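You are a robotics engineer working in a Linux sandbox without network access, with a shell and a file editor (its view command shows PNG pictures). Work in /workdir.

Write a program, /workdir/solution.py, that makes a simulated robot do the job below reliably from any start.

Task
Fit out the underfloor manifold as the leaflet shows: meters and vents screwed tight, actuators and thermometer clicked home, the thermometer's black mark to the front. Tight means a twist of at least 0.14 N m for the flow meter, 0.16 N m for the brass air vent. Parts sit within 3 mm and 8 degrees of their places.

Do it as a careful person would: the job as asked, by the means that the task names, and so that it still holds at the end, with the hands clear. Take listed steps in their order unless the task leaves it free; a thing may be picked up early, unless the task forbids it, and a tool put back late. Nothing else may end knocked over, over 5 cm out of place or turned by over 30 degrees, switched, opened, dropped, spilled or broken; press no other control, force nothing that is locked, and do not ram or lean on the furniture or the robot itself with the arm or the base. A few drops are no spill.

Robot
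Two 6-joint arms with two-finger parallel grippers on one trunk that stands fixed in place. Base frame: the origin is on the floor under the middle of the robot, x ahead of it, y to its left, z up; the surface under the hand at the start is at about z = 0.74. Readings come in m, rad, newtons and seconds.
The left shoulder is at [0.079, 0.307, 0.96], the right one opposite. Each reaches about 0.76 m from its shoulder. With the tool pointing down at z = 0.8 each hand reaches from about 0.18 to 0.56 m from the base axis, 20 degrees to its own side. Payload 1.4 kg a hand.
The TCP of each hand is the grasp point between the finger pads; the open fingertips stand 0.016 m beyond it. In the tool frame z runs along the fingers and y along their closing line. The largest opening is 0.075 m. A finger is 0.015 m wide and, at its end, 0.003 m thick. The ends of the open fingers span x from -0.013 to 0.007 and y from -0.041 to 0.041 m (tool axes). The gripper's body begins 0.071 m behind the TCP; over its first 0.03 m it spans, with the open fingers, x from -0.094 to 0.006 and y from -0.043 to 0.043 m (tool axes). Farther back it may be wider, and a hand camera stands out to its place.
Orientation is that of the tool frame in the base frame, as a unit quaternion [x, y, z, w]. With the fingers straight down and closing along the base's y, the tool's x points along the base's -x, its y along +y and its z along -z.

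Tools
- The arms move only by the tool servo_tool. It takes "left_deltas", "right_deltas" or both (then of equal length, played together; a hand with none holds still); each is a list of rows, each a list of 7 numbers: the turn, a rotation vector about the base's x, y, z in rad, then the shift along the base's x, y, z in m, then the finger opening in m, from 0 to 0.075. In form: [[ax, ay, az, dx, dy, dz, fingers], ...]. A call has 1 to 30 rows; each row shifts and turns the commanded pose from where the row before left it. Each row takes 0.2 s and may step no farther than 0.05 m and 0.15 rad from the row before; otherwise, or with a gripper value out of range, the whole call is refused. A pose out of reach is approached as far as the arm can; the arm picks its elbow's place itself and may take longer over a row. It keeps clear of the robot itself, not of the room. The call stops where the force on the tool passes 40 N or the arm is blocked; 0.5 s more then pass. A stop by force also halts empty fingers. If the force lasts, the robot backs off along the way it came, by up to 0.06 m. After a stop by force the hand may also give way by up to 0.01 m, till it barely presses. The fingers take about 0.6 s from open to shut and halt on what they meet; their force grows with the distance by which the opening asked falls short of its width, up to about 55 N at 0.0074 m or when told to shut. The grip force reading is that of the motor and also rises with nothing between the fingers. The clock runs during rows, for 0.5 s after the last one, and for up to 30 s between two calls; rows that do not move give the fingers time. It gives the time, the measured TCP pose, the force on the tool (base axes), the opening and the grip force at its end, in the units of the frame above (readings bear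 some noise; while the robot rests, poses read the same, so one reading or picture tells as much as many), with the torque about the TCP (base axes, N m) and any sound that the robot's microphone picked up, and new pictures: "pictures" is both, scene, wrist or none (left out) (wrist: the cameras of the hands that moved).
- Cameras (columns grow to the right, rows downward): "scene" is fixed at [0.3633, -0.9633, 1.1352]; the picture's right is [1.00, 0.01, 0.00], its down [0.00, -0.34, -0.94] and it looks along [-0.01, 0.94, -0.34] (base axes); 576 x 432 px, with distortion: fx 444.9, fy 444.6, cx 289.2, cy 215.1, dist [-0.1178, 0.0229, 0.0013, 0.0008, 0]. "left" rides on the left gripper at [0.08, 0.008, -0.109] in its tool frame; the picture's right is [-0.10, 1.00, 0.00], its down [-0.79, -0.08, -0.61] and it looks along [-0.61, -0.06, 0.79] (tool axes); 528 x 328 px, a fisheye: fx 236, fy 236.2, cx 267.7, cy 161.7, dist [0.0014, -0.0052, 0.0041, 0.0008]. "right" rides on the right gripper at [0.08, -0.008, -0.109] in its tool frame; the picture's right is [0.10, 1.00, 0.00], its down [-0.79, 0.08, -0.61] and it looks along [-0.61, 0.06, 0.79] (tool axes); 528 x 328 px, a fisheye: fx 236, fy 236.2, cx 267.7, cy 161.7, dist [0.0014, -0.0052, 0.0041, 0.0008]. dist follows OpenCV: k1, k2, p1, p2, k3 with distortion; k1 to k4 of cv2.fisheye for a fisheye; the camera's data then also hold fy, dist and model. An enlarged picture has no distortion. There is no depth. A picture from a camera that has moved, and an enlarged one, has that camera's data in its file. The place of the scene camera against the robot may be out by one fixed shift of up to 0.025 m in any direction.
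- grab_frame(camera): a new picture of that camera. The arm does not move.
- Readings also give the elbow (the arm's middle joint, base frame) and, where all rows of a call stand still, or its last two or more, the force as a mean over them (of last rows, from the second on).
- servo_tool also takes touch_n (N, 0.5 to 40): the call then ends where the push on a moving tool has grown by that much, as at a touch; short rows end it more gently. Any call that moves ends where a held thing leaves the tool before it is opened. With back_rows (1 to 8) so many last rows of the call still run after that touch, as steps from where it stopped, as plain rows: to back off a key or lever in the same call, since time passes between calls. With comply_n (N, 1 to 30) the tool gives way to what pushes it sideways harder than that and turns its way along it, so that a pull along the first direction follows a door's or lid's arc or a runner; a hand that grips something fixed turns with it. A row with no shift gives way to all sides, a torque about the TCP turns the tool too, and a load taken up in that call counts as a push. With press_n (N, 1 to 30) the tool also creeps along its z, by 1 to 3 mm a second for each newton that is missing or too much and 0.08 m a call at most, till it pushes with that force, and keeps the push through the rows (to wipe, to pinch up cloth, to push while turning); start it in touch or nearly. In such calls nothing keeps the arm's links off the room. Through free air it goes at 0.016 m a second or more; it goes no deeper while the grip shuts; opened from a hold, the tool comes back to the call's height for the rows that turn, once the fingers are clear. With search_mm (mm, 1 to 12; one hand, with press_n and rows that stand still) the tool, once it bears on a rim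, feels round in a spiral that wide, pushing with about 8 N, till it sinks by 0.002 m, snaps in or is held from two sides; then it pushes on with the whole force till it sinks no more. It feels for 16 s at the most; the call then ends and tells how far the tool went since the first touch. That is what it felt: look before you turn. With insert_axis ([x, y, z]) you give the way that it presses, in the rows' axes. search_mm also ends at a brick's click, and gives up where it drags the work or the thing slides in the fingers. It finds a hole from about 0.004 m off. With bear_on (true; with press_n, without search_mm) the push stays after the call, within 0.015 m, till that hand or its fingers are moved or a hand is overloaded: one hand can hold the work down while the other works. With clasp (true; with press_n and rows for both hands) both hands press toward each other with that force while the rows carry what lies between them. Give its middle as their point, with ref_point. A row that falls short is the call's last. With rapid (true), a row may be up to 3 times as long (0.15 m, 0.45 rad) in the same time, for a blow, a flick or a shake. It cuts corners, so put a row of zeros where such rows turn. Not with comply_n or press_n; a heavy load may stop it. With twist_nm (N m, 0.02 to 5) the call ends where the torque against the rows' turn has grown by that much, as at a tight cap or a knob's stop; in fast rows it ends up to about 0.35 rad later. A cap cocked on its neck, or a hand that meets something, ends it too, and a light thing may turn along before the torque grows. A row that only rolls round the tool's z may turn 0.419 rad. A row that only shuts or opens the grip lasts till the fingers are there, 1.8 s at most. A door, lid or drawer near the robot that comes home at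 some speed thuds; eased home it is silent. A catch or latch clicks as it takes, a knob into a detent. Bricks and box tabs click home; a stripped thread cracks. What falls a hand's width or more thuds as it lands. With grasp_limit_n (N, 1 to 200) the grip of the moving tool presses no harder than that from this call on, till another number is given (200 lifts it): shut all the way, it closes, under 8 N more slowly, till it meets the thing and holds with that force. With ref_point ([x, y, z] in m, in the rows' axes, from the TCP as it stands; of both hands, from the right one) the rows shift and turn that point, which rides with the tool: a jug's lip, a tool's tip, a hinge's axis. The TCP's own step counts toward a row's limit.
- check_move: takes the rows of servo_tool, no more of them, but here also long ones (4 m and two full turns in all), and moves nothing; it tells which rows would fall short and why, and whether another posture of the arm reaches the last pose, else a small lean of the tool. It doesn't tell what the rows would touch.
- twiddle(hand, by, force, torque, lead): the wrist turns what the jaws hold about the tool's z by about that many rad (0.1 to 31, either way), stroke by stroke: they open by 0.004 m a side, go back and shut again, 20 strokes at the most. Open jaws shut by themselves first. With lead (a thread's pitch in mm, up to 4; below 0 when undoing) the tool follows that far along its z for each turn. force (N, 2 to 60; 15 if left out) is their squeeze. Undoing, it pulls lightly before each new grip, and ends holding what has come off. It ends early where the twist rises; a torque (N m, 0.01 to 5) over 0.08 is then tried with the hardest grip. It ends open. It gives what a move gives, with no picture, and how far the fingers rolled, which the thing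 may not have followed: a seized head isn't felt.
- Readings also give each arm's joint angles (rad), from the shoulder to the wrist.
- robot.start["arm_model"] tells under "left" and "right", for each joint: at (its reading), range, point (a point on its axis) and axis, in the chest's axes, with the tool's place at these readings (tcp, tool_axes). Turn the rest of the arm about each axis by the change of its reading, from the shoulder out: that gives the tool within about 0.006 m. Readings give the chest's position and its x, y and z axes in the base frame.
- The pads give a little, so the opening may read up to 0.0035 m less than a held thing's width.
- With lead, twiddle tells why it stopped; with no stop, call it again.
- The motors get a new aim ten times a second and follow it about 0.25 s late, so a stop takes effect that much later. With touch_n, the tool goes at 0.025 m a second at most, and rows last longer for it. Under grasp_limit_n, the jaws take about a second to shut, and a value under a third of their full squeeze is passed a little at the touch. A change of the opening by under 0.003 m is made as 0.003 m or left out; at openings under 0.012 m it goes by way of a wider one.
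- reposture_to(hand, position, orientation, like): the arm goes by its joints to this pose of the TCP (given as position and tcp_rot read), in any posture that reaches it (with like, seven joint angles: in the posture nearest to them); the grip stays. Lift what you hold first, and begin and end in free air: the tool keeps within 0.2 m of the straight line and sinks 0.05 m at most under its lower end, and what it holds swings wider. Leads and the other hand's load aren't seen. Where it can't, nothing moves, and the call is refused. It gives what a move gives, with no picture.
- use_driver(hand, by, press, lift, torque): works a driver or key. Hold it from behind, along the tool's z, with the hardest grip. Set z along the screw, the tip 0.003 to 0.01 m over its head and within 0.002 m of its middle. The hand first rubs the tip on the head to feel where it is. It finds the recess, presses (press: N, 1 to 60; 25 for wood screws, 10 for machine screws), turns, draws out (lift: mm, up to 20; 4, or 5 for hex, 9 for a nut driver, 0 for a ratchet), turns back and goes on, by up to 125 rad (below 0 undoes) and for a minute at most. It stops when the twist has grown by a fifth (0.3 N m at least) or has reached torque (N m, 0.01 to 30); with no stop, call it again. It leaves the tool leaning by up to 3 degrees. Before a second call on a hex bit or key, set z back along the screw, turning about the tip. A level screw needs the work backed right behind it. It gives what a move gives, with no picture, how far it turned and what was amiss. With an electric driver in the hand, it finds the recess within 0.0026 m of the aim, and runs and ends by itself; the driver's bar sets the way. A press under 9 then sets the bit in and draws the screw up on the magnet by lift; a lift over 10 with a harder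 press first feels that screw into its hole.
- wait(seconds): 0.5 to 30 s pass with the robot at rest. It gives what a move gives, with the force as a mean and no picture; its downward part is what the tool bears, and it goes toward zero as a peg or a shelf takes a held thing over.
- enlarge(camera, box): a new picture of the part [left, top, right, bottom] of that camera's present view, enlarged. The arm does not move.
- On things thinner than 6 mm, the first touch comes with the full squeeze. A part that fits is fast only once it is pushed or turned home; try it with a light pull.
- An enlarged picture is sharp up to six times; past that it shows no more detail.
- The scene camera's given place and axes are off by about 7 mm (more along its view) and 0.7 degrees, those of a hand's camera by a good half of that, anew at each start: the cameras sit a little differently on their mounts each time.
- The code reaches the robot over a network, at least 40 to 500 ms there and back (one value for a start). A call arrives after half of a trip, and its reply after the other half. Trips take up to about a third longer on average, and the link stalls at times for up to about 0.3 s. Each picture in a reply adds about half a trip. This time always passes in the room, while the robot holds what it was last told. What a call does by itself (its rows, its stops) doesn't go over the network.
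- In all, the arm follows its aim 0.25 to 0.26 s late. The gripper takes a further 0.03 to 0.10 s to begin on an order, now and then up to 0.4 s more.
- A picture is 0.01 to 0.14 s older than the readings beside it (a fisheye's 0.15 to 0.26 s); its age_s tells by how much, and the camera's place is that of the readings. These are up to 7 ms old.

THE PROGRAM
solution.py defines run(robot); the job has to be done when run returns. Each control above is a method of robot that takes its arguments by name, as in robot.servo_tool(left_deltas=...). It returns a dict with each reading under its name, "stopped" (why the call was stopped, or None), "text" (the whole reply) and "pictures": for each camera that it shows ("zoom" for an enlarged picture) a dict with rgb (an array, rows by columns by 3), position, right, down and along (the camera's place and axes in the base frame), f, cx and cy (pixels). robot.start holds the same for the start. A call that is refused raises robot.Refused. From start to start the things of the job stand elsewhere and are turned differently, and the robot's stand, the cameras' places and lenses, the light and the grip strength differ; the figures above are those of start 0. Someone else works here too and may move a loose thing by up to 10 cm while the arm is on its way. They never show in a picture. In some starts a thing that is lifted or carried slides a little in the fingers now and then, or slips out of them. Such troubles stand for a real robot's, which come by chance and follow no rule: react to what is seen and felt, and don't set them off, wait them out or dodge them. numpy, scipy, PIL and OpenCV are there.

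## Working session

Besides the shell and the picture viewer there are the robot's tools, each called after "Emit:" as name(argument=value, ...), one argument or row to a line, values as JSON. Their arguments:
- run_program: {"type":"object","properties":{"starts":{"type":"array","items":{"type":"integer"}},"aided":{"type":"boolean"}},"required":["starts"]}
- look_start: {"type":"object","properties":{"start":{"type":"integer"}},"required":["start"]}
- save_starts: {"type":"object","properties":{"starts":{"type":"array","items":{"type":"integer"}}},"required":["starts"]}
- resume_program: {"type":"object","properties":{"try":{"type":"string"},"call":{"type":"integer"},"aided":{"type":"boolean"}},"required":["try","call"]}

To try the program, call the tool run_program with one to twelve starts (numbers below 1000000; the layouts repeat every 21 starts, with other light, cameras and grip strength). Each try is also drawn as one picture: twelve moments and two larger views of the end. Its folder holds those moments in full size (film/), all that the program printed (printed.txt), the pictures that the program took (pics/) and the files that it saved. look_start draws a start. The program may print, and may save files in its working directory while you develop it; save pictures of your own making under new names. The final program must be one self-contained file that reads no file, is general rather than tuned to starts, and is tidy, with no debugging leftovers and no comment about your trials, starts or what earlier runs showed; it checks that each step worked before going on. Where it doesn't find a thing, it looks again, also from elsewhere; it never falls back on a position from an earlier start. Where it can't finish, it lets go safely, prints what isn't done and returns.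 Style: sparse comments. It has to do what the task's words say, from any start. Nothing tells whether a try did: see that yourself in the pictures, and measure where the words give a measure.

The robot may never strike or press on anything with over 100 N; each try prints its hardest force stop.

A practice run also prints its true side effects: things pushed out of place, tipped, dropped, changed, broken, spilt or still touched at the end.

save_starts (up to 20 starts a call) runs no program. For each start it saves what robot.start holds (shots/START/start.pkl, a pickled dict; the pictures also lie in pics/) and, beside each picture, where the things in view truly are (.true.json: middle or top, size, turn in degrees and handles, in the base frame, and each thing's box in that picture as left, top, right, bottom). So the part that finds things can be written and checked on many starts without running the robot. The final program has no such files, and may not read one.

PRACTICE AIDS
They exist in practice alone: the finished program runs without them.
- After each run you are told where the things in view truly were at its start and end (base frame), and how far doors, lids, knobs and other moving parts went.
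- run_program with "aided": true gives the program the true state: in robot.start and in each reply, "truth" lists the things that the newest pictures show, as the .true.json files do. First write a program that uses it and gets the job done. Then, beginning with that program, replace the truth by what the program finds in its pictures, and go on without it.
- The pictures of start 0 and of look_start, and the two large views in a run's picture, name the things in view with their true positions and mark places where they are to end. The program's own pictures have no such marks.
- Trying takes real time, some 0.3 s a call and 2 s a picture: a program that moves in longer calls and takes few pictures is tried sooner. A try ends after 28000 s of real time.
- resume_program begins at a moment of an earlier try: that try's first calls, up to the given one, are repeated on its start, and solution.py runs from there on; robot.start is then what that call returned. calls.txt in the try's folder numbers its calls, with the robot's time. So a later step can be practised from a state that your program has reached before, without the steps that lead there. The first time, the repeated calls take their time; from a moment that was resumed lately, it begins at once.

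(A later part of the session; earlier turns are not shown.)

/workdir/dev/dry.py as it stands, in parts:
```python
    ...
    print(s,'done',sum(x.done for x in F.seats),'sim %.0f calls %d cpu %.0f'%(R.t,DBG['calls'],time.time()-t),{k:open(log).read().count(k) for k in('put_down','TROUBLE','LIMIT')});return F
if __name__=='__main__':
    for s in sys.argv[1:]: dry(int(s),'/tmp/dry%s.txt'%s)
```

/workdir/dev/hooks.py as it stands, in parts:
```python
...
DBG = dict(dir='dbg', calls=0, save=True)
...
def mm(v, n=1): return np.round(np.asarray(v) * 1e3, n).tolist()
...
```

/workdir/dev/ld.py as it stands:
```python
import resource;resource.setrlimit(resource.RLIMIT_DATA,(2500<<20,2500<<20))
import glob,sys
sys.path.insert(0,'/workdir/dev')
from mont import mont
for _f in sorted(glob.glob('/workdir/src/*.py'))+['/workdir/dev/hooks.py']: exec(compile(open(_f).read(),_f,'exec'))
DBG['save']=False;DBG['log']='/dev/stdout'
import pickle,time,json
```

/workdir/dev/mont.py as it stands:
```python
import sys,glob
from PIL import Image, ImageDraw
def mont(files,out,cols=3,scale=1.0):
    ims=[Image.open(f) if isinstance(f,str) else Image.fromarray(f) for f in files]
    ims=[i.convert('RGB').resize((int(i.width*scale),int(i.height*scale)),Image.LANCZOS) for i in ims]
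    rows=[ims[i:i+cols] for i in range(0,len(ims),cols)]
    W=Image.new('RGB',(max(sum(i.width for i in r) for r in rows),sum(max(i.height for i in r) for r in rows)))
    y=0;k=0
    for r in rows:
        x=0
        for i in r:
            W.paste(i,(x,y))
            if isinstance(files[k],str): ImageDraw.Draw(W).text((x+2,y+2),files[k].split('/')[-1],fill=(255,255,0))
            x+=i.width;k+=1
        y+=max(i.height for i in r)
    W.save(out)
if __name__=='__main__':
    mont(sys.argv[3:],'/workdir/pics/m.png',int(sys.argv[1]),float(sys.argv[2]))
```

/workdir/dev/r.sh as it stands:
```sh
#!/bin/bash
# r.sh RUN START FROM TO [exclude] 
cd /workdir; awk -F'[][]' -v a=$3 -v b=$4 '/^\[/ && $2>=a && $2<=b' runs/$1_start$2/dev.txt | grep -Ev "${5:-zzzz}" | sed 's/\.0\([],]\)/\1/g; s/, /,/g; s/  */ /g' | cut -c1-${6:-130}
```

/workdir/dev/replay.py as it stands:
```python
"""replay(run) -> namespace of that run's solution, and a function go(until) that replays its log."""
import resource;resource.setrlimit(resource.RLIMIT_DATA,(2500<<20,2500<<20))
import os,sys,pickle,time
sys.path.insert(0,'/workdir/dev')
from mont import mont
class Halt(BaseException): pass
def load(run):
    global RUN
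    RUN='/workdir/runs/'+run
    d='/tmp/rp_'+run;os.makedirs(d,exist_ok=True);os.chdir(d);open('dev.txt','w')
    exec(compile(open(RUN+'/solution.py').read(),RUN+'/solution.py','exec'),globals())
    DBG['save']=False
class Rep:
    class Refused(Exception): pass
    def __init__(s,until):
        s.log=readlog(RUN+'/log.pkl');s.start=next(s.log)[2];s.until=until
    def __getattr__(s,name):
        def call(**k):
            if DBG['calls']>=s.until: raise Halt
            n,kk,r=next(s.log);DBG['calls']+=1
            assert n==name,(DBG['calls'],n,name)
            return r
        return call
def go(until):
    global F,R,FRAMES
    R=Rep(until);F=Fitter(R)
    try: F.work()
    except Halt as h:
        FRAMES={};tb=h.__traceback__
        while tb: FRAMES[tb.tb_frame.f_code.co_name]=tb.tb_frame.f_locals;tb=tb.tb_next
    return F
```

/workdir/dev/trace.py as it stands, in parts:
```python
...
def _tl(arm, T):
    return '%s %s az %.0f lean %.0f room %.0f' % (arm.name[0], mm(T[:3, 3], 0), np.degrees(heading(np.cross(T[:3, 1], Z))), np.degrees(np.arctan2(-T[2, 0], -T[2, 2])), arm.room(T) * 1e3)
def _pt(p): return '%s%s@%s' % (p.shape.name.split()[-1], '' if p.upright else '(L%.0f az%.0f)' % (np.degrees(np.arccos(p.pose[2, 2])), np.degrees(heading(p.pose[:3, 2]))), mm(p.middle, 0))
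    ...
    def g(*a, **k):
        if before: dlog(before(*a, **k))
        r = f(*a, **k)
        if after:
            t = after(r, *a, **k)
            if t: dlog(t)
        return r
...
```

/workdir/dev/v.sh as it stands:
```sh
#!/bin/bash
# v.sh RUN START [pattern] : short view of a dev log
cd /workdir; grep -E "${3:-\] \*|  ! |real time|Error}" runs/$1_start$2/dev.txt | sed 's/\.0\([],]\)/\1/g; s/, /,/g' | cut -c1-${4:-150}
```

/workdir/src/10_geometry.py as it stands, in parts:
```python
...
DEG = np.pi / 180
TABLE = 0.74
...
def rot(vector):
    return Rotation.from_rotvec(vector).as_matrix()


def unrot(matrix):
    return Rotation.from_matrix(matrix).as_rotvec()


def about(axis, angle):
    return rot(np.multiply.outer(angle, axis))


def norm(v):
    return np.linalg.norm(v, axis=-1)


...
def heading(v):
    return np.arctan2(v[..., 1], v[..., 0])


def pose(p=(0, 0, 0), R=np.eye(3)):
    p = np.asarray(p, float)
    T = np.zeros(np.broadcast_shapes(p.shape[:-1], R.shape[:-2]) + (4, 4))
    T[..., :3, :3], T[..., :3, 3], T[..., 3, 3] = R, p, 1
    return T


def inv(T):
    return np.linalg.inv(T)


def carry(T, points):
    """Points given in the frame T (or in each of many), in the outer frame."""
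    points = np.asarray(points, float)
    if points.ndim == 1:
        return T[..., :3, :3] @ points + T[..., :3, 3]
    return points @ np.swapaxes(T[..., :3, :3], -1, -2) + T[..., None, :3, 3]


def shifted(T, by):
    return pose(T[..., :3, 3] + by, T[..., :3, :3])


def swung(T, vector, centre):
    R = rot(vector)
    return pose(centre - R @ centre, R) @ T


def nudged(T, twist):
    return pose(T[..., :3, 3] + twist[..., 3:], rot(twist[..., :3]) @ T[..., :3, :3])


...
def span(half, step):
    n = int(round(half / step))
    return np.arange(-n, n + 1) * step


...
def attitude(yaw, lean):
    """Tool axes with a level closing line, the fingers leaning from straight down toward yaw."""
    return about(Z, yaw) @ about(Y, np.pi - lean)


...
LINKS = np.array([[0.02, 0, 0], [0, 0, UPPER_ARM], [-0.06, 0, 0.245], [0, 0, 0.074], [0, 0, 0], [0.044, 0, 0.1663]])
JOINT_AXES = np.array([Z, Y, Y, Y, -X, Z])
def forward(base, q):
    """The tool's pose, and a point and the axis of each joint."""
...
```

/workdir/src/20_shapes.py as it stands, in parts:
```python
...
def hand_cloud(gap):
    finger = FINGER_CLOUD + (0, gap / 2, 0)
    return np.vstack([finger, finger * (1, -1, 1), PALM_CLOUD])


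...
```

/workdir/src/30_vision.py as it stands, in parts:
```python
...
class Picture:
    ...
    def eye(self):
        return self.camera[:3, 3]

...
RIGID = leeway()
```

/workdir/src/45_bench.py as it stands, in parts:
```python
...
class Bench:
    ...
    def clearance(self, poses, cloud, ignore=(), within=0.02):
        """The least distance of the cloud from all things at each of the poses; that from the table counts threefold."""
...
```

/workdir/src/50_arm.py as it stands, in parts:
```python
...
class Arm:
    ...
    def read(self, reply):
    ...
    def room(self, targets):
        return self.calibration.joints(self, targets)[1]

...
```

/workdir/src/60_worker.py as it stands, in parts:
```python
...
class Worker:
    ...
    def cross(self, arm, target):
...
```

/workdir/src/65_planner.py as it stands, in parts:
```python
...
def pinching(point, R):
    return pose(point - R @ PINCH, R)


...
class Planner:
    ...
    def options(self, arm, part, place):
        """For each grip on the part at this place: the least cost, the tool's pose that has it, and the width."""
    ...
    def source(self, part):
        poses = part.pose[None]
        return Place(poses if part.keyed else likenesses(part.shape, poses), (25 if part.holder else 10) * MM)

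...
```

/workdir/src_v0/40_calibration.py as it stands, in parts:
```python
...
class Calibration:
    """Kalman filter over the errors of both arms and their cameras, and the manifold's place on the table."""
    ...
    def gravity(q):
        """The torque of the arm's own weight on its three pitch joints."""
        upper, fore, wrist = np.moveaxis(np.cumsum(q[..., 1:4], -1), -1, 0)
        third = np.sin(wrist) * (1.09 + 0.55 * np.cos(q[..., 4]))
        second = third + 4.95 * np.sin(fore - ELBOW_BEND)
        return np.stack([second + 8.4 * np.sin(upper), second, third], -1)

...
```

```bash
cd /workdir; for s in 21 23 26; do echo "== $s"; dev/v.sh 014 $s | grep -v "TROUBLE there is no\|awkwardly" | cut -c1-330 | head -40; done; grep -h "real time" runs/014*/dev.txt
```

```text
== 21
[63] * stock actuator@[408,-308,766] ring@[501,-357,747] collar@[338,-389,749] actuator@[656,-359,766] actuator@[484,-270,766] ring@[417,-477,747] rin
[68] * take collar@[364,55,749] r [363,53,762] az 75 lean 7 room 56
[79] * put_down r [338,-553,759] az -45 lean 6 room 94 -> collar@[340,-555,749]
[101] * take ring@[369,-170,748] r [369,-172,762] az 90 lean 8 room 88
[112] * put_down r [412,-389,760] az -15 lean 6 room 97 -> ring@[415,-390,747]
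[129] * pull [-90,40,0] from [521.6,-4.3] -91.3
[157] * pulled [430.8,35.4] -91.6
[162] * TROUBLE the locking collar is hard to get at
[179] * TROUBLE the locking collar is hard to get at
[193] * TROUBLE the locking collar is hard to get at
[207] * TROUBLE the locking collar is hard to get at
[209] real time 417 cpu 62 mem 184
== 23
[59] * stock collar@[346,74,749] actuator(L92 az164)@[693,-348,760] actuator(L93 az81)@[567,-278,761] ring@[584,-421,747] ring@[411,-485,747] actuator
[64] * take collar@[338,77,749] l [336,78,762] az -45 lean 7 room 107
[74] * put_down l [444,524,761] az 30 lean 8 room 81 -> collar@[445,525,749]
[92] * take ring@[404,55,748] r [403,53,762] az 75 lean 8 room 31
[102] * put_down r [385,-375,761] az -15 lean 7 room 107 -> ring@[385,-375,747]
[122] * take collar@[354,-65,749] r [352,-67,762] az 45 lean 7 room 99
[132] * put_down r [353,-568,760] az -45 lean 9 room 97 -> collar@[355,-570,749]
[150] * take ring@[412,-120,748] r [411,-122,762] az 75 lean 8 room 91
[160] * put_down r [488,-419,761] az -15 lean 6 room 72 -> ring@[490,-420,747]
[181] * stock - collar@[344,-182,749] + collar@[338,-237,749]
[181] * TROUBLE the locking collar has moved
[189] * take collar@[339,-237,749] r [337,-237,762] az 15 lean 7 room 83
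[200] * put_down r [397,-285,760] az -0 lean 9 room 105 -> collar@[400,-285,749]
[217] * pull [-140,0,0] from [569.4,9.1] -90.6
[247] * pulled [433.3,15.8] -83.9
[303] real time 654 cpu 91 mem 183
== 26
[49] * stock actuator@[595,-256,766] ring@[693,-278,747] collar@[301,115,749] collar@[324,-61,749] actuator@[466,-365,766] actuator(L93 az-102)@[517,-
[54] * take collar@[302,117,749] r [301,115,762] az 60 lean 7 room 41
[65] * put_down r [354,-494,760] az -45 lean 6 room 103 -> collar@[355,-495,749]
[87] * take collar@[358,69,749] r [358,67,762] az 90 lean 7 room 50
[135] real time 250 cpu 37 mem 173
[209] real time 417 cpu 62 mem 184
[1821] real time 3628 cpu 360 mem 186
[303] real time 654 cpu 91 mem 183
[1231] real time 2563 cpu 390 mem 187
[135] real time 250 cpu 37 mem 173
[552] real time 1045 cpu 149 mem 187
[1038] real time 2042 cpu 155 mem 182
[1149] real time 2145 cpu 177 mem 187
```

```bash
cd /workdir && dev/v.sh 014 22 | grep -v "awkwardly" | tail -n +12 | cut -c1-110
```

```text
[207] * take ring@[296,89,748] r [295,87,762] az 60 lean 8 room 68
[219] * put_down r [338,-225,762] az 15 lean 7 room 88 -> ring@[340,-225,747]
[235] * pull [-110,20,0] from [539.5,31.5] -91.1
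[264] * pulled [430.2,54.3] -89.2
[268] * take meter@[451,467,787] l [451,467,783] az 46 lean 0 room 63
[279] * insert flow meter l [476,138,871] az -44 lean -0 room 26
[297] * stroke 224 deg l [478,136,876] az 91 lean 5 room 12
[357] * tighten 0.2 True 0.25
[363] * DONE flow meter [-82,48] t=465 cpu=76
[367] * take meter@[393,449,787] l [391,448,783] az 17 lean 8 room 101
[378] * insert flow meter l [478,84,869] az -59 lean 8 room 34
[396] * stroke 184 deg l [477,81,876] az 45 lean 10 room 36
[447] * tighten 0.3 True 0.51
[453] * DONE flow meter [-28,48] t=615 cpu=83
[457] * TROUBLE the flow meter is not where it was
[478] * take meter@[409,395,787] l [405,394,783] az 17 lean 15 room 102
[489] * insert flow meter l [478,29,869] az -44 lean 15 room 36
[510] * stroke 112 deg r [481,22,874] az 102 lean 35 room 20
[583] * tighten 0.25 True 0.24
[589] * DONE flow meter [28,48] t=822 cpu=100
[654] * take meter@[466,413,791] l [461,412,786] az 15 lean 23 room 115
[665] * insert flow meter l [477,-23,870] az -44 lean 22 room 36
[684] * stroke 120 deg r [482,-32,874] az 105 lean 30 room 29
[753] * tighten 0.24 True 0.36
[759] * DONE flow meter [82,48] t=1077 cpu=134
[764] * take vent@[496,362,785] l [493,362,802] az 2 lean 15 room 98
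[775] * insert air vent l [384,-89,863] az -59 lean 15 room 29
[793] * stroke 224 deg r [387,-92,870] az 145 lean 0 room 21
[847] * tighten 0.31 True 0.29
[853] * DONE air vent [146,-48] t=1233 cpu=142
[858] * take vent@[429,342,785] l [423,342,801] az 2 lean 30 room 78
[869] * insert air vent l [479,-85,886] az -59 lean 30 room 25
[887] * stroke 160 deg r [484,-94,894] az 106 lean 25 room 22
[943] * tighten 0.41 True 0.49
[949] * DONE air vent [146,48] t=1397 cpu=150
[955] * take collar@[417,568,749] l [415,567,762] az 30 lean 7 room 80
[966] * insert locking collar l [477,139,887] az -29 lean 7 room 43
[995] * DONE locking collar [-82,48] t=1450 cpu=156
[1002] * take collar@[339,-300,749] r [335,-305,759] az 45 lean 37 room 44
[1013] * insert locking collar r [476,79,884] az 61 lean 38 room 52
[1042] * DONE locking collar [-28,48] t=1506 cpu=164
[1049] * take collar@[355,-408,749] r [350,-406,760] az -15 lean 30 room 53
[1060] * insert locking collar r [478,27,885] az 46 lean 30 room 56
[1088] * DONE locking collar [28,48] t=1557 cpu=171
[1092] * take collar@[416,-496,749] r [412,-494,761] az -30 lean 22 room 110
[1103] * insert locking collar r [476,-29,884] az 31 lean 22 room 54
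[1131] * DONE locking collar [82,48] t=1608 cpu=179
[1135] * take thermometer@[538,457,761] l [537,455,783] az 62 lean 8 room 25
[1146] * insert thermometer l [477,194,879] az 47 lean 8 room 48
[1172] * press
[1175] * TROUBLE the manifold is not where it was
[1195] * press
[1198] * TROUBLE the manifold is not where it was
[1217] * press
[1220] * TROUBLE the manifold is not where it was
[1240] * press
[1257]    ! servo_tool stopped=None ['heard: snap']
[1262] * pressed twist 0.7
[1262] * DONE thermometer [-138,48] t=1812 cpu=237
[1269] * take ring@[412,-231,747] r [408,-233,761] az 15 lean 23 room 88
[1280] * insert adapter ring r [379,133,843] az 46 lean 24 room 33
[1307] * DONE adapter ring [-82,-48] t=1867 cpu=248
[1312] * take ring@[339,-226,747] r [336,-227,761] az 15 lean 15 room 71
[1323] * insert adapter ring r [381,79,844] az 46 lean 14 room 34
[1350] * DONE adapter ring [-28,-48] t=1918 cpu=259
[1354] * take ring@[473,-390,747] r [471,-390,761] az -15 lean 7 room 83
[1365] * insert adapter ring r [383,23,845] az 76 lean 6 room 39
[1388] * DONE adapter ring [28,-48] t=1966 cpu=269
[1392] * take ring@[610,-396,747] r [606,-395,761] az -15 lean 23 room 28
[1403] * insert adapter ring r [382,-32,842] az 46 lean 24 room 104
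[1428] * DONE adapter ring [82,-48] t=2014 cpu=279
[1434] * take actuator@[501,-221,765] r [497,-222,772] az 15 lean 23 room 120
[1445] * insert actuator r [380,133,872] az 46 lean 22 room 18
[1460] * centred True
[1465] * press
[1480]    ! servo_tool stopped=None ['heard: snap']
[1485] * pressed twist 135.2
[1485] * DONE actuator [-82,-48] t=2089 cpu=294
[1490] * take actuator@[568,-232,766] r [564,-231,781] az -15 lean 15 room 38
[1500] * insert actuator r [382,78,879] az 76 lean 14 room 22
[1516] * centred True
[1521] * press
[1536]    ! servo_tool stopped=None ['heard: snap']
[1541] * pressed twist 164.3
[1541] * DONE actuator [-28,-48] t=2166 cpu=306
[1547] * take actuator(L94 az120)@[448,-318,760] r [444,-311,768] az 120 lean -19 room 17
[1557] * insert actuator r [380,20,875] az 61 lean 76 room 51
[1576] * centred True
[1581] * press
[1596]    ! servo_tool stopped=None ['heard: snap']
[1601] * pressed twist 149.7
[1601] * DONE actuator [28,-48] t=2246 cpu=319
[1604] * take actuator(L92 az169)@[592,-292,760] r [578,-289,765] az -11 lean 47 room 123
[1616] * insert actuator r [385,-34,878] az -89 lean -45 room 5
[1801] * TROUBLE the actuator does not go in
[1821] real time 3628 cpu 360 mem 186
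```

```bash
cd /workdir && dev/r.sh 014 21 157 166; cat > /tmp/a.py <<'EOF'
exec(open('/workdir/dev/replay.py').read())
load('014_start21')
go(157)
pickle.dump(None,open('/tmp/x','wb'))
L=FRAMES['pick'];part=L['part'];print(_pt(part),[_pt(p) for p in F.bench.loose])
P=F.planner
for arm in F.arms:
    c,t,w=P.options(arm,part,P.source(part))
    print(arm.name,[(i,round(c[i],1),round(L['onward'][i],1),_tl(arm,t[i])) for i in np.flatnonzero(np.isfinite(c))])
    for lean in (15,22.5,30,34,37.5,41,45):
        T=pinching(carry(part.pose,Z*.013),attitude(heading(part.middle-arm.base)+span(30,15)*DEG,lean*DEG))
        print(lean,mm(arm.room(T),0),mm(F.bench.clearance(T,hand_cloud(.04),[part]),0))
EOF
timeout 500 python /tmp/a.py | sed 's/\.0//g'
```

```text
[157] fit#79 manifold s=0.74 n=410 u=0 d=[1.8,-1.4,1.9] [-0.2,-0.2,-0.3]
[157] * pulled [430.8,35.4] -91.6
[158] send 20 lag [1.9,1.8,-2.2] [0.5,-0.1,0.6] F [0.53,1.16,-0.1] T [0,0.01,0.01] gap 41.3/0N
[159] send 29 lag [-2.2,-0.5,0.5] [-0.1,0.7,-0.3] F [-3.75,-1.27,0.34] T [0,0.04,-0.01] gap 58.8/0N
[161] fit#80 manifold s=0.00 n=0 u=0 d=[0,0,0] [0,0,0]
[161] fit#81 locking collar s=0.58 n=75 u=0 d=[1,-0.8,-2.5] [-0.1,0.2,-0]
[162] fit#82 locking collar s=0.63 n=97 u=0 d=[-0.3,-0.2,0.2] [-0.1,0.1,-0]
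[162] * TROUBLE the locking collar is hard to get at
[163] send 3 lag [2.8,1.8,3.3] [0.4,-1,0] F [-2.4,-1.1,2.4] T [-0.01,0.04,0] gap 58.8/0N
[164] send 6 lag [3.9,0.6,-2.5] [0.3,-0.8,-0] F [3.3,2,-0.6] T [-0.01,-0.02,-0.03] gap 58.8/0N
[164] * TROUBLE there is no way to get at the locking collar
[165] send 3 lag [-2.3,-0.8,-7] [-0.4,0.8,0.1] F [-0.6,0.2,-0.9] T [-0.01,0.03,-0.03] gap 58.8/0N
[166] send 5 lag [3.2,3.1,-2.1] [0.3,-0.8,0.1] F [-0.2,0.7,-0.7] T [0,-0.02,-0.05] gap 58.8/0N
[166] * TROUBLE there is no way to get at the locking collar
collar@[678, -23, 749] ['actuator@[406, -304, 766]', 'ring@[501, -357, 747]', 'collar@[338, -389, 749]', 'actuator@[656, -359, 766]', 'actuator@[480, -267, 766]', 'ring@[416, -475, 747]', 'ring@[290, -279, 747]', 'collar@[678, -23, 749]', 'actuator(L92 az-96)@[564, -290, 760]', 'collar@[358, -238, 749]', 'collar@[342, -556, 750]', 'ring@[412, -389, 748]']
right [(np.int64(24), np.float64(9.6), np.float64(5.7), 'r [672, -26, 756] az 30 lean 45 room 3'), (np.int64(61), np.float64(4.6), np.float64(0.6), 'r [672, -26, 759] az 30 lean 45 room 3')]
15 [-124, -121, -121, -121, -124] [13, 13, 13, 13, 13]
22.5 [-95, -90, -88, -90, -95] [12, 12, 12, 12, 12]
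30 [-67, -58, -55, -58, -67] [10, 10, 10, 10, 10]
34 [-53, -42, -39, -42, -53] [9, 9, 10, 10, 10]
37.5 [-41, -29, -25, -29, -41] [6, 6, 10, 10, 10]
41 [-29, -18, -18, -18, -29] [9, 9, 9, 9, 9]
45 [-18, -18, 4, -18, -18] [-2, -2, 4, 9, 9]
left []
15 [-141, -138, -138, -138, -141] [13, 13, 13, 13, 13]
22.5 [-112, -107, -105, -107, -112] [12, 12, 12, 12, 12]
30 [-84, -75, -72, -75, -84] [10, 10, 10, 10, 10]
34 [-70, -59, -56, -59, -70] [10, 10, 10, 9, 9]
37.5 [-58, -46, -42, -46, -58] [10, 10, 10, 6, 6]
41 [-46, -32, -28, -33, -46] [9, 9, 9, 9, 9]
45 [-33, -18, -16, -18, -33] [9, 9, 4, -2, -2]
```

```bash
cd /workdir && dev/r.sh 014 26 87 99 "send"; echo; dev/r.sh 014 22 1172 1196 "send"; echo; dev/v.sh 014 24 | tail -n +2 | cut -c1-110 | head -42
```

```text
[87] fit#51 locking collar s=0.59 n=97 u=0 d=[-0.1,-0.2,0.5] [-0,0.1,-0]
[87] * take collar@[358,69,749] r [358,67,762] az 90 lean 7 room 50
[92] feel left -1.9 lag [0.9,-2.6,0.5] [-0.5,-0.2,-0.1] F [-1.7,-1.5,0.2] T [-0.05,0.02,-0.02] gap 41.7/0N
[94] feel left -2.2 lag [1,-2.1,0.1] [-0.4,-0.2,-0.1] F [0.5,-0.1,0.2] T [-0.01,-0.06,0.01] gap 41.7/0N
[95] grasp 26.3 lag [0.4,-2.8,-2.2] [-0.3,0.1,-0.2] F [0.65,0.77,0.09] T [-0.01,-0.01,-0.01] gap 27.1/23N
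[99] fit#52 locking collar s=0.56 n=97 u=1 d=[0.2,1.2,0.5] [1.3,0.1,0]
[99] grip True [-2.4,-0.2,17.3] tilt [-5.9,-0.1]
[99] * TROUBLE the locking collar sits awkwardly in the fingers

[1172] fit#297 manifold s=0.61 n=149 u=0 d=[-0.5,0.4,0.1] [0,0,-0]
[1172] fit#298 thermometer s=0.79 n=274 u=3 d=[0.3,-0,1.4] [0.8,3,0]
[1172] dial -0.1
[1172] * press
[1175] fit#299 manifold s=0.48 n=809 u=0 d=[-0.2,0.1,-0.5] [0,-0,-0]
[1175] * TROUBLE the manifold is not where it was
[1180] fit#300 manifold s=0.48 n=592 u=1 d=[0.1,1,-0.6] [0.2,0,-0.1]
[1180] hunt#301 manifold s=0.46 c=0.92 n=418 at [432,56,739] tilt 0
[1180] fit#302 manifold s=0.48 n=591 u=0 d=[-0.1,-0,-0.6] [0.2,0.1,-0.2]
[1183] fit#303 manifold s=0.52 n=597 u=0 d=[1,-1.6,-0.8] [0.1,0.1,-0.5]
[1186] fit#304 manifold s=0.47 n=596 u=1 d=[-0,1,-0.1] [0.1,0.1,0.1]
[1186] hunt#305 manifold s=0.47 c=0.92 n=404 at [432,56,740] tilt 0
[1186] fit#306 manifold s=0.48 n=595 u=0 d=[0.3,-0.5,0.1] [0.1,0,-0.3]
[1189] fit#307 manifold s=0.52 n=418 u=0 d=[-1.4,-1.4,-0.1] [0,-0,-0.4]
[1192] fit#308 manifold s=0.49 n=338 u=0 d=[0.2,1.6,-0.1] [0.1,0,0.1]
[1192] hunt#309 manifold s=0.30 c=0.71 n=256 at [432,1,740] tilt 0
[1195] fit#310 manifold s=0.58 n=343 u=1 d=[0.8,-0.1,1.2] [-0,-0.1,-0]
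[1195] * press

[47] * stock actuator(L92 az162)@[625,-238,760] ring@[816,-422,747] collar@[269,200,749] actuator@[377,-245,76
[51] * stock - collar@[269,200,749] + collar@[287,200,749]
[52] * take collar@[361,211,750] l [358,212,762] az -15 lean 15 room 79
[63] * put_down l [532,374,760] az 15 lean 15 room 74 -> collar@[535,375,749]
[86] * take collar@[332,72,749] r [331,71,762] az 60 lean 7 room 62
[97] * put_down r [279,119,760] az 60 lean 9 room 54 -> collar@[280,120,749]
[118] * take ring@[346,-36,747] l [346,-33,761] az -90 lean 8 room 69
[129] * put_down l [279,-28,761] az -60 lean 6 room 81 -> ring@[280,-30,747]
[133] * stock - collar@[318,-92,749] + collar@[307,-98,749]
[149] * take collar@[305,-94,749] r [303,-95,762] az 30 lean 7 room 97
[160] * put_down r [473,-419,760] az -15 lean 9 room 86 -> collar@[475,-420,749]
[181] * take actuator@[550,-202,767] r [547,-203,773] az 15 lean 15 room 60
[192] * put_down r [368,-344,772] az -15 lean 14 room 80 -> actuator@[370,-345,766]
[212] * take actuator@[464,-202,766] r [461,-202,781] az -0 lean 15 room 102
[223] * put_down r [368,-464,780] az -30 lean 15 room 98 -> actuator@[370,-465,766]
[240] * pull [-80,-20,0] from [512.4,73] -95.1
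[265] * pulled [434.1,52.5] -96.2
[274] * take meter@[338,498,787] l [337,496,782] az 66 lean 8 room 92
[285] * insert flow meter l [489,130,870] az -21 lean 8 room 30
[303] * stroke 168 deg l [486,126,876] az 58 lean 10 room 22
[358] * tighten 0.24 True 0.5
[364] * DONE flow meter [-82,48] t=465 cpu=84
[368] * take meter@[368,454,787] l [366,452,783] az 35 lean 15 room 96
[379] * insert flow meter l [480,74,870] az -6 lean 15 room 49
[400] * stroke 112 deg l [480,74,876] az 28 lean 10 room 22
[403] * TROUBLE the manifold is not where it was
[421] * stroke 96 deg l [483,74,876] az 20 lean 10 room 22
[424] * TROUBLE the manifold is not where it was
[444] * stroke 96 deg l [484,75,876] az 20 lean 10 room 22
[447] * TROUBLE the manifold is not where it was
[466] * stroke 112 deg r [488,69,873] az 97 lean 45 room 27
[535] * tighten 0.49 True 0.41
[541] * DONE flow meter [-28,48] t=736 cpu=121
[548] * take meter@[286,462,788] l [285,459,783] az 80 lean 15 room 70
[559] * insert flow meter l [477,23,869] az -51 lean 16 room 29
[579] * stroke 128 deg r [479,14,873] az 110 lean 40 room 21
[640] * tighten 0.33 True 0.46
[646] * DONE flow meter [28,48] t=914 cpu=130
[651] * take meter@[319,421,787] l [315,419,782] az 35 lean 23 room 56
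[662] * insert flow meter l [469,-33,868] az -51 lean 23 room 36
[684] * stroke 128 deg r [472,-38,875] az 105 lean 20 room 30
[748] * tighten 0.2 False 0.24
```

```bash
cd /workdir && dev/r.sh 014 24 402 404 "send"; dev/r.sh 014 24 738 760 "fit#"; N=$(dev/r.sh 014 24 403 403 | grep -o "fit#[0-9]*" | head -1 | cut -c5-); python dev/mont.py 2 1.4 runs/014_start22/dbg/0299.jpg runs/014_start22/dbg/0300.jpg runs/014_start24/dbg/$(printf %04d $N).jpg runs/014_start24/dbg/$(printf %04d $((N+1))).jpg
```

```text
[403] fit#143 manifold s=0.47 n=727 u=38 d=[-8.5,-3.1,-0.3] [-0.1,0.6,-0.2]
[403] * TROUBLE the manifold is not where it was
[738] send 7 lag [-0,1.6,-0.9] [0,-0.2,3.1] F [-2.7,-1.4,-0.6] T [-0.15,0.15,0.2] gap 23.7/37N
[739] send 2 lag [-0.1,1.4,-0.8] [-0,-0.2,1.9] F [-1.33,-1.69,-0.07] T [-0.16,0.18,0.14] gap 23.6/57N
[740] send 1 lag [0.1,1.3,-1] [-0.1,-0.2,2.1] F [-1.3,-1.6,0.2] T [-0.28,0.17,0.2] gap 23.6/57N
[741] send 1 lag [-0.1,1.7,-1] [-0,-0.4,2.1] F [-1.1,-1.3,-0.3] T [-0.18,0.22,0.2] gap 23.6/57N
[742] send 1 lag [-0,1.5,-0.8] [0,-0.5,2.1] F [-1.8,-0.5,0.8] T [-0.24,0.18,0.22] gap 23.7/58N
[743] send 1 lag [-0.1,1.4,-0.8] [0.1,-0.5,2.4] F [-1.2,-1.8,-0.7] T [-0.24,0.19,0.2] gap 23.7/57N
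[744] send 1 lag [-0.1,1.4,-1.1] [-0,-0.6,2.2] F [-0.9,-1.3,0.5] T [-0.28,0.18,0.21] gap 23.7/57N
[745] send 1 lag [-0.2,1.7,-1.1] [-0.1,-0.2,1.8] F [-2.8,-2.9,0.7] T [0.18,-0.09,0.21] gap 23.7/57N
[746] send 1 lag [-0.3,1.7,-1] [-0.2,-0.3,2.1] F [-2.2,-2.2,0.1] T [0.05,0.1,0.23] gap 23.7/56N
[747] send 1 lag [-0.5,1.7,-0.8] [-0.1,-0.3,2.1] F [-1.7,-2.3,0.4] T [0.06,0.08,0.22] gap 23.7/57N
[748] send 1 lag [-0.6,1.6,-0.9] [-0.1,-0.4,2.1] F [-0.6,-2.9,-0.1] T [0.01,0.15,0.24] gap 23.7/57N
[748] * tighten 0.2 False 0.24
[749] send 2 lag [-0.8,3.2,-0] [0.2,-0.5,0.7] F [-2.21,-2.52,-0.58] T [0,0,0.01] gap 35.3/0N
[750] send 16 lag [2.8,2.8,-0.6] [0.2,-0.5,-1.8] F [-3.9,-2.4,-0.2] T [0,-0.01,-0.01] gap 35.3/0N
[751] send 2 lag [0.6,1.5,-0.2] [0.2,-0.3,-0.4] F [0.75,0.32,3.42] T [-0.13,0.13,-0.05] gap 23.7/39N
[751] grasp 23.5 lag [0.6,1.5,-0.2] [0.2,-0.3,-0.4] F [0.75,0.32,3.42] T [-0.13,0.13,-0.05] gap 23.7/39N
[752] send 8 lag [1,3,-1.8] [0.4,-0.6,4.2] F [3,0.6,2] T [-0.05,0.01,0.37] gap 23.7/34N
[753] send 2 lag [1.1,3.1,-1.9] [0.4,-0.6,2.9] F [1.53,0.25,2.57] T [0.06,0.07,0.43] gap 23.6/57N
[753] * tighten 0.37 True 0.43
[754] send 2 lag [-0.6,2.4,-3.2] [0.5,-0.1,1] F [1.17,0.25,0.5] T [0.01,0.01,0.05] gap 37.0/0N
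[755] send 3 lag [-1.8,0.3,-1.8] [-0.1,0.1,0.2] F [0.4,1.2,-0.3] T [-0.04,0.04,0.01] gap 37.0/0N
[756] send 5 lag [1.3,2.8,-6.4] [0.5,-0.7,0.3] F [0.2,-0.5,-0.6] T [0.03,-0.05,0.03] gap 37.0/0N
[759] * DONE flow meter [82,48] t=1099 cpu=139
[760] send 23 lag [1,0.9,-2.5] [-0.4,-0.7,0.8] F [0.17,-0.92,0.55] T [0.01,-0.03,0.01] gap 37.0/0N
```

View /workdir/pics/m.png

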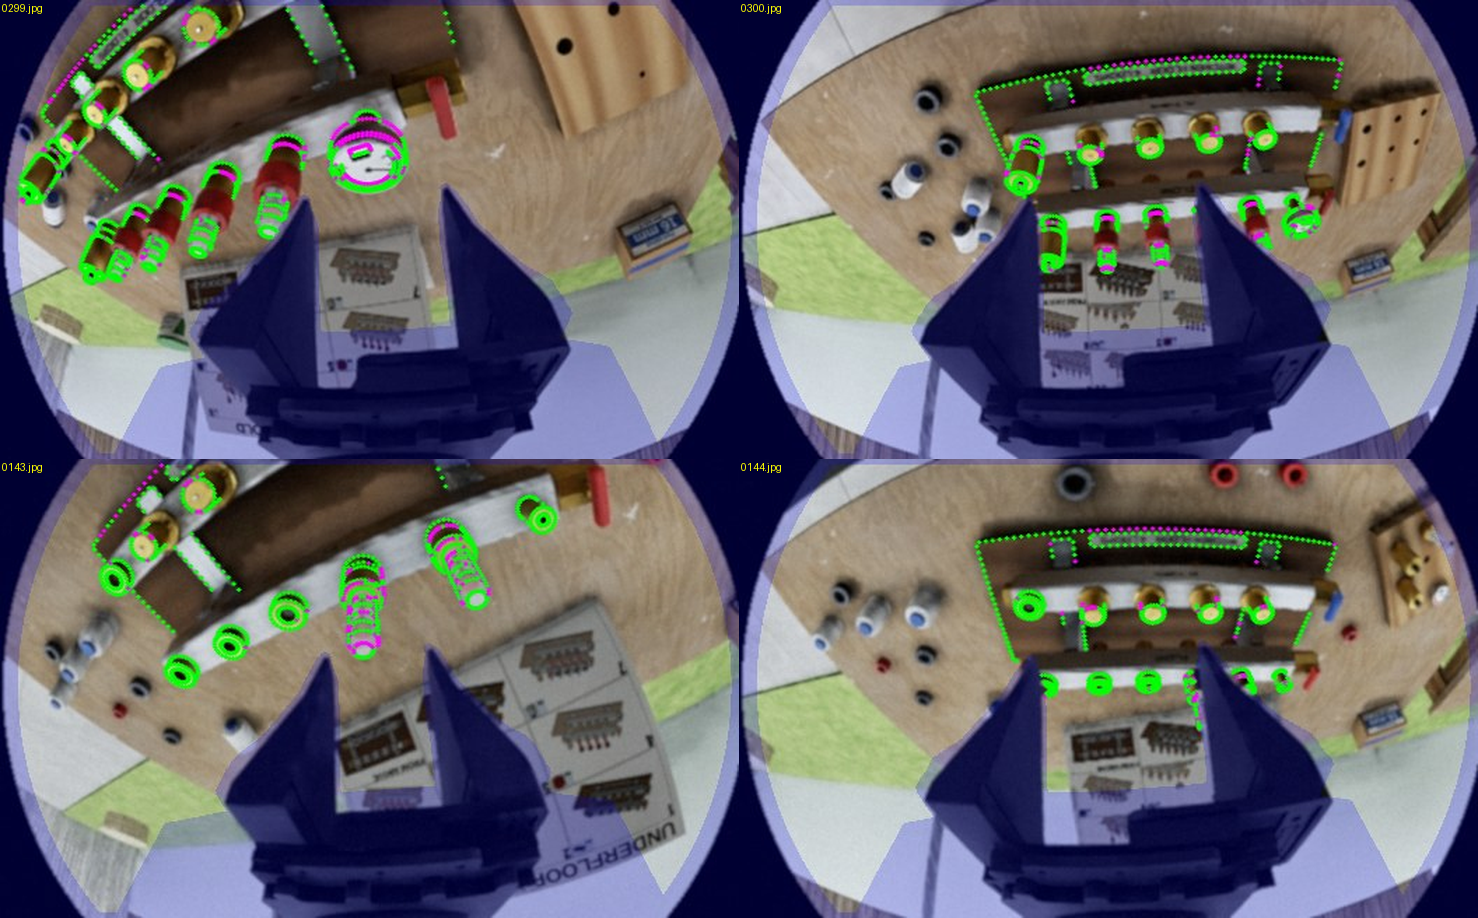

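```bash
cd /workdir && cat > dev/st.py <<'EOF'
import re,sys,glob,numpy as np
for d in sorted(glob.glob('/workdir/runs/%s_*'%sys.argv[1])):
    t=open(d+'/dev.txt').read();print(d.split('/')[-1])
    for name in sys.argv[2:]:
        a=np.array(re.findall(r'fit#\d+ [a-z ]*%s s=([\d.]+) n=(\d+) u=(\d+)'%name,t),float)
        if len(a):
            a=a[a[:,1]>(80 if name=='manifold' else 25)]
            if len(a):print('   ',name,len(a),'s',np.percentile(a[:,0],[0,2,10,50,90]).round(2),'u',np.percentile(a[:,2],[50,90,98,100]).round())
EOF
python dev/st.py 014 manifold meter; dev/r.sh 014 24 0 52 "send|hunt|collar|ring|actu" 100
```

```text
014_start21
    manifold 18 s [0.47 0.47 0.48 0.57 0.69] u [1. 2. 3. 3.]
014_start22
    manifold 172 s [0.45 0.47 0.48 0.58 0.7 ] u [1. 4. 6. 7.]
    meter 32 s [0.47 0.56 0.62 0.69 0.77] u [0. 1. 5. 8.]
014_start23
    manifold 31 s [0.48 0.5  0.51 0.57 0.63] u [0. 2. 3. 4.]
014_start24
    manifold 195 s [0.28 0.42 0.44 0.48 0.64] u [ 0.  5. 27. 69.]
    meter 25 s [0.56 0.57 0.59 0.64 0.69] u [0. 1. 5. 7.]
014_start26
    manifold 10 s [0.56 0.56 0.57 0.62 0.67] u [1. 2. 6. 7.]
014_start27
    manifold 56 s [0.51 0.51 0.52 0.59 0.66] u [1. 2. 4. 5.]
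    meter 9 s [0.32 0.32 0.34 0.42 0.64] u [0. 1. 2. 2.]
014_start28
    manifold 76 s [0.48 0.48 0.51 0.62 0.7 ] u [1. 4. 6. 7.]
    meter 24 s [0.57 0.58 0.61 0.64 0.69] u [0. 1. 1. 1.]
014_start30
    manifold 75 s [0.31 0.5  0.54 0.66 0.73] u [ 2.  9. 25. 39.]
    meter 24 s [0.66 0.67 0.68 0.71 0.76] u [0. 1. 1. 1.]
[4] fit#1 fingertips s=0.82 n=179 u=5 d=[-1.9,0.9,-9.6] [0.2,-0,-0]
[5] fit#3 manifold s=0.58 n=458 u=1 d=[0.1,0,-21.7] [-2.9,3.1,-0.1]
[8] fit#4 manifold s=0.59 n=384 u=1 d=[5.8,-5,-0.7] [-0.5,-0.5,-0.4]
[18] fit#13 manifold s=0.51 n=305 u=0 d=[-1.7,0.4,-0.4] [0,0.2,-0.1]
[18] fit#15 rack s=0.45 n=200 u=0 d=[1.5,1.3,0.4] [0,0.1,-1.1]
[32] fit#26 fingertips s=0.84 n=179 u=1 d=[3.4,1.9,-0.7] [0.3,-0.1,-0]
[33] fit#27 manifold s=0.56 n=438 u=4 d=[-34.4,19.4,-22.9] [3.3,5.4,-2]
[37] fit#28 manifold s=0.57 n=420 u=28 d=[-12.6,-10.9,6.8] [-0.7,1,-0.9]
[41] fit#31 manifold s=0.45 n=318 u=11 d=[10.1,4.2,5.7] [0.2,-0.5,0.4]
[50] fit#38 manifold s=0.43 n=145 u=6 d=[8.7,2.7,3.4] [-0,-0.3,0.3]
```

```bash
cd /workdir && cat > dev/cal_dump.py <<'EOF'
exec(open('/workdir/dev/replay.py').read())
load(sys.argv[1])
OBS=[];_l=Calibration.learn;seg=[0]
def learn(s,arm,result,expected,sens,freedom=RIGID):
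    kind=getattr(sens,'__name__','')
    OBS.append(dict(call=DBG['calls'],arm=arm.name,q=arm.q,lash=arm.lash,reading=arm.reading,mount=arm.mount,inc=inv(arm.camera)@result.pose,info=result.information,pull=result.pull,kind=kind,seg=seg[0],u=result.surprise,n=result.count,held=bool(arm.held),pose=result.pose))
    r=_l(s,arm,result,expected,sens,freedom);OBS[-1]['state']=s.state.copy();OBS[-1]['sig']=np.sqrt(np.diag(s.covariance));return r
Calibration.learn=learn
_m=Calibration.move_manifold
def mv(s,*a): seg[0]+=a[1]<.01;_m(s,*a)
Calibration.move_manifold=mv
go(int(sys.argv[2]))
pickle.dump(OBS,open('/tmp/obs_%s.pkl'%sys.argv[1],'wb'))
EOF
(timeout 560 python dev/cal_dump.py 014_start24 700 >/dev/null & timeout 560 python dev/cal_dump.py 014_start30 1100 > /dev/null; wait); cat > /tmp/a.py <<'EOF'
exec(open('/workdir/dev/ld.py').read())
for r in ('24','30'):
    O=pickle.load(open('/tmp/obs_014_start%s.pkl'%r,'rb'))
    print([(o['call'],o['arm'][0],o['kind'][:3],round(o['u'])) for o in O if o['u']>7])
    for o in (O[12],O[-1]):
        for i in (0,30): print(o['call'],(o['state'][i:i+21]/Calibration.SIGMA[:21]).round(1).tolist())
EOF
python /tmp/a.py
```

```text
[(37, 'l', 'man', 28), (117, 'l', 'man', 24), (270, 'l', 'sen', 7), (288, 'l', 'man', 7), (541, 'r', 'man', 7), (563, 'l', 'man', 27)]
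79 [0.3, -0.5, -0.4, -2.6, 0.3, -0.7, 1.6, 1.4, 1.2, 0.2, 0.4, 0.0, -0.7, 0.3, 0.1, -0.5, 1.7, -0.7, 0.8, -0.4, -0.7]
79 [-0.6, 0.1, -0.8, -1.1, 0.1, 1.2, 0.8, 1.2, 1.3, -0.0, 0.1, -0.0, 0.3, -0.3, -0.1, 0.6, -0.5, -0.2, -1.2, 0.0, -2.4]
688 [-0.6, -0.6, 0.3, -3.2, 0.6, -0.9, 0.9, 1.2, 0.9, -0.8, 1.0, -0.0, -1.2, 1.5, 2.8, 0.5, 2.2, -0.3, 0.6, -0.2, -0.7]
688 [-0.6, 0.1, -0.2, -1.2, 0.3, 1.5, 0.6, 0.7, 1.4, 0.1, -2.6, -0.0, 1.4, -1.1, -0.7, 0.8, -0.1, -0.1, -1.3, 0.1, -2.4]
[(38, 'r', 'man', 28), (177, 'r', 'man', 10), (304, 'r', 'sen', 11), (307, 'r', 'man', 39), (340, 'l', 'man', 16), (382, 'l', 'man', 8), (500, 'r', 'man', 7), (604, 'r', 'man', 19), (910, 'r', 'man', 22), (966, 'r', 'man', 16), (1037, 'l', 'man', 11)]
79 [-0.6, -0.3, 0.3, 1.5, -0.5, 0.4, 1.1, 1.4, 1.3, -0.1, -0.4, -0.0, -0.3, -0.2, -0.1, 0.9, -0.4, -0.3, -1.2, 0.2, 2.1]
79 [-0.1, -0.0, 0.1, 2.5, -0.6, -1.1, 1.1, 0.9, 1.3, 0.1, -1.0, -0.0, 0.1, 0.2, -1.0, -0.4, -0.6, -0.3, 0.2, -0.1, -1.0]
1084 [-0.7, 0.1, -0.1, 1.8, -0.5, 0.4, 1.0, 1.2, 0.9, -0.0, -2.2, -0.0, -1.2, 1.3, -1.9, 0.9, -0.3, -0.5, -1.2, 0.1, 2.1]
1084 [-0.1, 0.7, -1.1, 2.9, -0.5, -0.9, 0.5, 1.3, 2.8, -0.3, -3.7, -0.0, -2.5, -0.9, -4.4, 0.0, -0.3, -0.3, 0.1, -0.0, -0.8]
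```

```bash
cd /workdir && export OMP_NUM_THREADS=1 OPENBLAS_NUM_THREADS=1; (timeout 560 python dev/cal_dump.py 014_start22 1620 >/dev/null & (timeout 280 python dev/cal_dump.py 014_start28 1000 > /dev/null; timeout 280 python dev/cal_dump.py 014_start27 400 > /dev/null); wait); ls /tmp/obs*
```

```text
/tmp/obs_014_start22.pkl
/tmp/obs_014_start24.pkl
/tmp/obs_014_start27.pkl
/tmp/obs_014_start28.pkl
/tmp/obs_014_start30.pkl
```

```bash
cd /workdir && cat > dev/batch.py <<'EOF'
exec(open('/workdir/dev/ld.py').read())
C=Calibration
BASE={'right':np.array([.06,-.3,.96]),'left':np.array([.06,.3,.96])}
GROUPS=dict(off=[.02,.035,.035,.07,.035,.035],sag=[.001,.002,.003],base=[.003,.005,.001,.0015,.0015,.0015],mount=[.005]*3+[.004]*3,
 scale=[.02]*6,sin1=[.01]*12,sin2=[.005]*12,links=[.002]*18,tool=[.03]*3+[.003]*3,lash=[2.]*6,sag5=[.02,.05],axes=[.005]*18,focal=[.01],bigbase=[.02]*3+[.01]*3,sgn=[.005]*3,held=[.005]*3)
def fwd(base,q,links,axes):
    p,R=base+np.zeros((len(q),3)),np.eye(3)
    for i in range(6):
        R=R@rot(axes[i])@about(JOINT_AXES[i],q[:,i]);p=p+R@(LINKS[i]+links[i])
    return pose(p,R)
def model(D,P):
    q=D['q'];g=lambda k:P.get(k,np.zeros(len(GROUPS[k])))
    e=g('off')+D['lash']*(1+g('lash'))+g('scale')*(q-(0,.5,1.5,.5,0,0))+g('sin1')[:6]*np.sin(q)+g('sin1')[6:]*np.cos(q)+g('sin2')[:6]*np.sin(2*q)+g('sin2')[6:]*np.cos(2*q)
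    G=C.gravity(q);e[:,1:4]+=(g('sag')+(.001,.003,.004))*G+g('sgn')*np.tanh(G/.15)+g('held')*D['held'][:,None]
    e[:,4]+=g('sag5')[0]*np.cos(q[:,1:4].sum(1))*np.sin(q[:,4]);e[:,5]+=g('sag5')[1]*D['reading'][:,2,1]
    b=g('base')+g('bigbase');B=shifted(swung(np.eye(4),b[:3],D['base']),b[3:])
    T=B@fwd(D['base'],q+e,g('links').reshape(6,3),g('axes').reshape(6,3))@D['fix']@nudged(np.eye(4),g('tool'))
    inc=D['inc'].copy();inc[:,2,3]*=1+g('focal')[0]
    return T,T@nudged(D['mount'],g('mount'))@inc
def prep(r):
    O=[o for o in pickle.load(open('/tmp/obs_%s.pkl'%r,'rb')) if o['kind'][:3] in('man','fin')];out={}
    for a in BASE:
        L=[]
        for o in O:
            if o['arm']==a and (o['kind'][0]=='f' or o['n']>150 and all(norm(o['q']-p['q'])>.12 or p['kind'][0]=='f' for p in L[-2:])): L.append(o)
        D={k:np.array([o[k] for o in L]) for k in('q','lash','reading','inc','seg','info','pose','call','held')};D['fin']=np.array([o['kind'][0]=='f' for o in L]);D['mount']=L[0]['mount'];D['base']=BASE[a]
        T,pts,ax=forward(BASE[a],D['q']);D['fix']=inv(T)@D['reading'];W=[]
        for i,o in enumerate(L):
            A=np.c_[ax[i],np.cross(ax[i],o['pose'][:3,3]-pts[i])].T*C.SIGMA[21:27]
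            S=np.linalg.inv(o['info']+np.eye(6))+(0 if D['fin'][i] else A@A.T+np.diag([0,0,0,1,1,1])*.0005**2);W.append(np.linalg.inv(np.linalg.cholesky(S)))
        D['W']=np.array(W);out[a]=D
    return out
def solve(DD,names,G=None):
    G=dict(GROUPS,**(G or {}));sig=np.concatenate([G[k] for k in names]);n=len(sig);segs=max(D['seg'].max() for D in DD.values())+1
    def un(x):
        i=0;P={}
        for k in names: P[k]=(x*sig)[i:i+len(G[k])];i+=len(G[k])
        return P
    def res(x,raw=False):
        M=x[2*n:].reshape(-1,3)*.01;r=[]
        for j,D in enumerate(DD.values()):
            T,S=model(D,un(x[j*n:(j+1)*n]));m=M[D['seg']];E=pose(np.c_[m[:,:2],0*m[:,0]+TABLE],about(Z,m[:,2]));E[D['fin']]=T[D['fin']]
            t=np.c_[unrot(S[:,:3,:3]@E[:,:3,:3].swapaxes(1,2)),(S-E)[:,:3,3]];r.append(t if raw else (D['W']@t[...,None]).ravel())
        return r if raw else np.concatenate(r+[x[:2*n]])
    x=np.r_[np.zeros(2*n),np.tile([45,3,-157.],segs)]
    for _ in range(5):
        r=res(x);J=np.array([(res(x+1e-4*e)-r)/1e-4 for e in np.eye(len(x))]).T;x=x-np.linalg.solve(J.T@J,J.T@r)
    r=res(x);return dict(ev=r@r+np.linalg.slogdet(J.T@J)[1],chi=r@r,m=len(r)-2*n,P=[un(x[:n]),un(x[n:2*n])],M=x[2*n:]*10,raw=res(x,True),r=r)
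B0=['off','sag','base','mount']
if __name__=='__main__':
    DS=[prep('014_start%d'%s) for s in(22,24,27,28,30)]
    e0=[solve(D,B0) for D in DS];print([(round(e['chi']),e['m'],e['M'].round()[[0,1]].tolist()) for e in e0])
    for k in list(GROUPS)[4:]: print(k,[round(solve(D,B0+[k])['ev']-e['ev']) for D,e in zip(DS,e0)])
EOF
OMP_NUM_THREADS=1 timeout 560 python dev/batch.py
```

```text
[(194, 486, [538.0, 39.0]), (398, 228, [511.0, 70.0]), (50, 180, [452.0, 122.0]), (94, 282, [562.0, 31.0]), (318, 294, [595.0, -4.0])]
scale [36, -54, 30, 35, -30]
sin1 [30, -68, 19, 27, -39]
sin2 [34, -82, 21, 28, -39]
links [20, -105, 19, 19, -73]
tool [28, 14, 24, 22, -13]
lash [4, -33, 13, 10, -15]
sag5 [6, 5, 4, 1, -4]
axes [10, -121, 6, 9, -22]
focal [4, -9, 3, 4, 5]
bigbase [6, -7, 6, 9, -32]
sgn [2, 1, 2, 2, -1]
held [11, -5, 4, 7, 6]
```

```bash
cd /workdir && cat > /tmp/a.py <<'EOF'
__name__='x'
exec(open('/workdir/dev/batch.py').read())
for s in (24,30):
    D=prep('014_start%d'%s);e0=solve(D,B0)
    i=0
    for a,d in D.items():
        c=(e0['r'][i:i+6*len(d['q'])].reshape(-1,6)**2).sum(1);i+=6*len(d['q']);print(a,dict(zip(d['call'].tolist(),c.round().astype(int).tolist())))
    R=[]
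    for k in list(GROUPS)[4:]:
        for j in range(len(GROUPS[k])):
            g=np.full(len(GROUPS[k]),1e-9);g[j]=5*GROUPS[k][j]
            if k in('links','axes') and 0: continue
            GG={k:g};e=solve(D,B0+[k],GG);R.append((round(e['ev']-e0['ev']),k,j,[round(float(p[k][j]),4) for p in e['P']]))
    print(sorted(R)[:12])
EOF
OMP_NUM_THREADS=1 timeout 570 python /tmp/a.py
```

```text
Traceback (most recent call last):
  File "/tmp/a.py", line 2, in <module>
    exec(open('/workdir/dev/batch.py').read())
    ~~~~^^^^^^^^^^^^^^^^^^^^^^^^^^^^^^^^^^^^^^
  File "<string>", line 1, in <module>
  File "<string>", line 5, in <module>
  File "/workdir/src/65_planner.py", line 33, in <module>
    @dataclass(eq=False)
     ~~~~~~~~~^^^^^^^^^^
AttributeError: 'NoneType' object has no attribute '__dict__'. Did you mean: '__dir__'?
```

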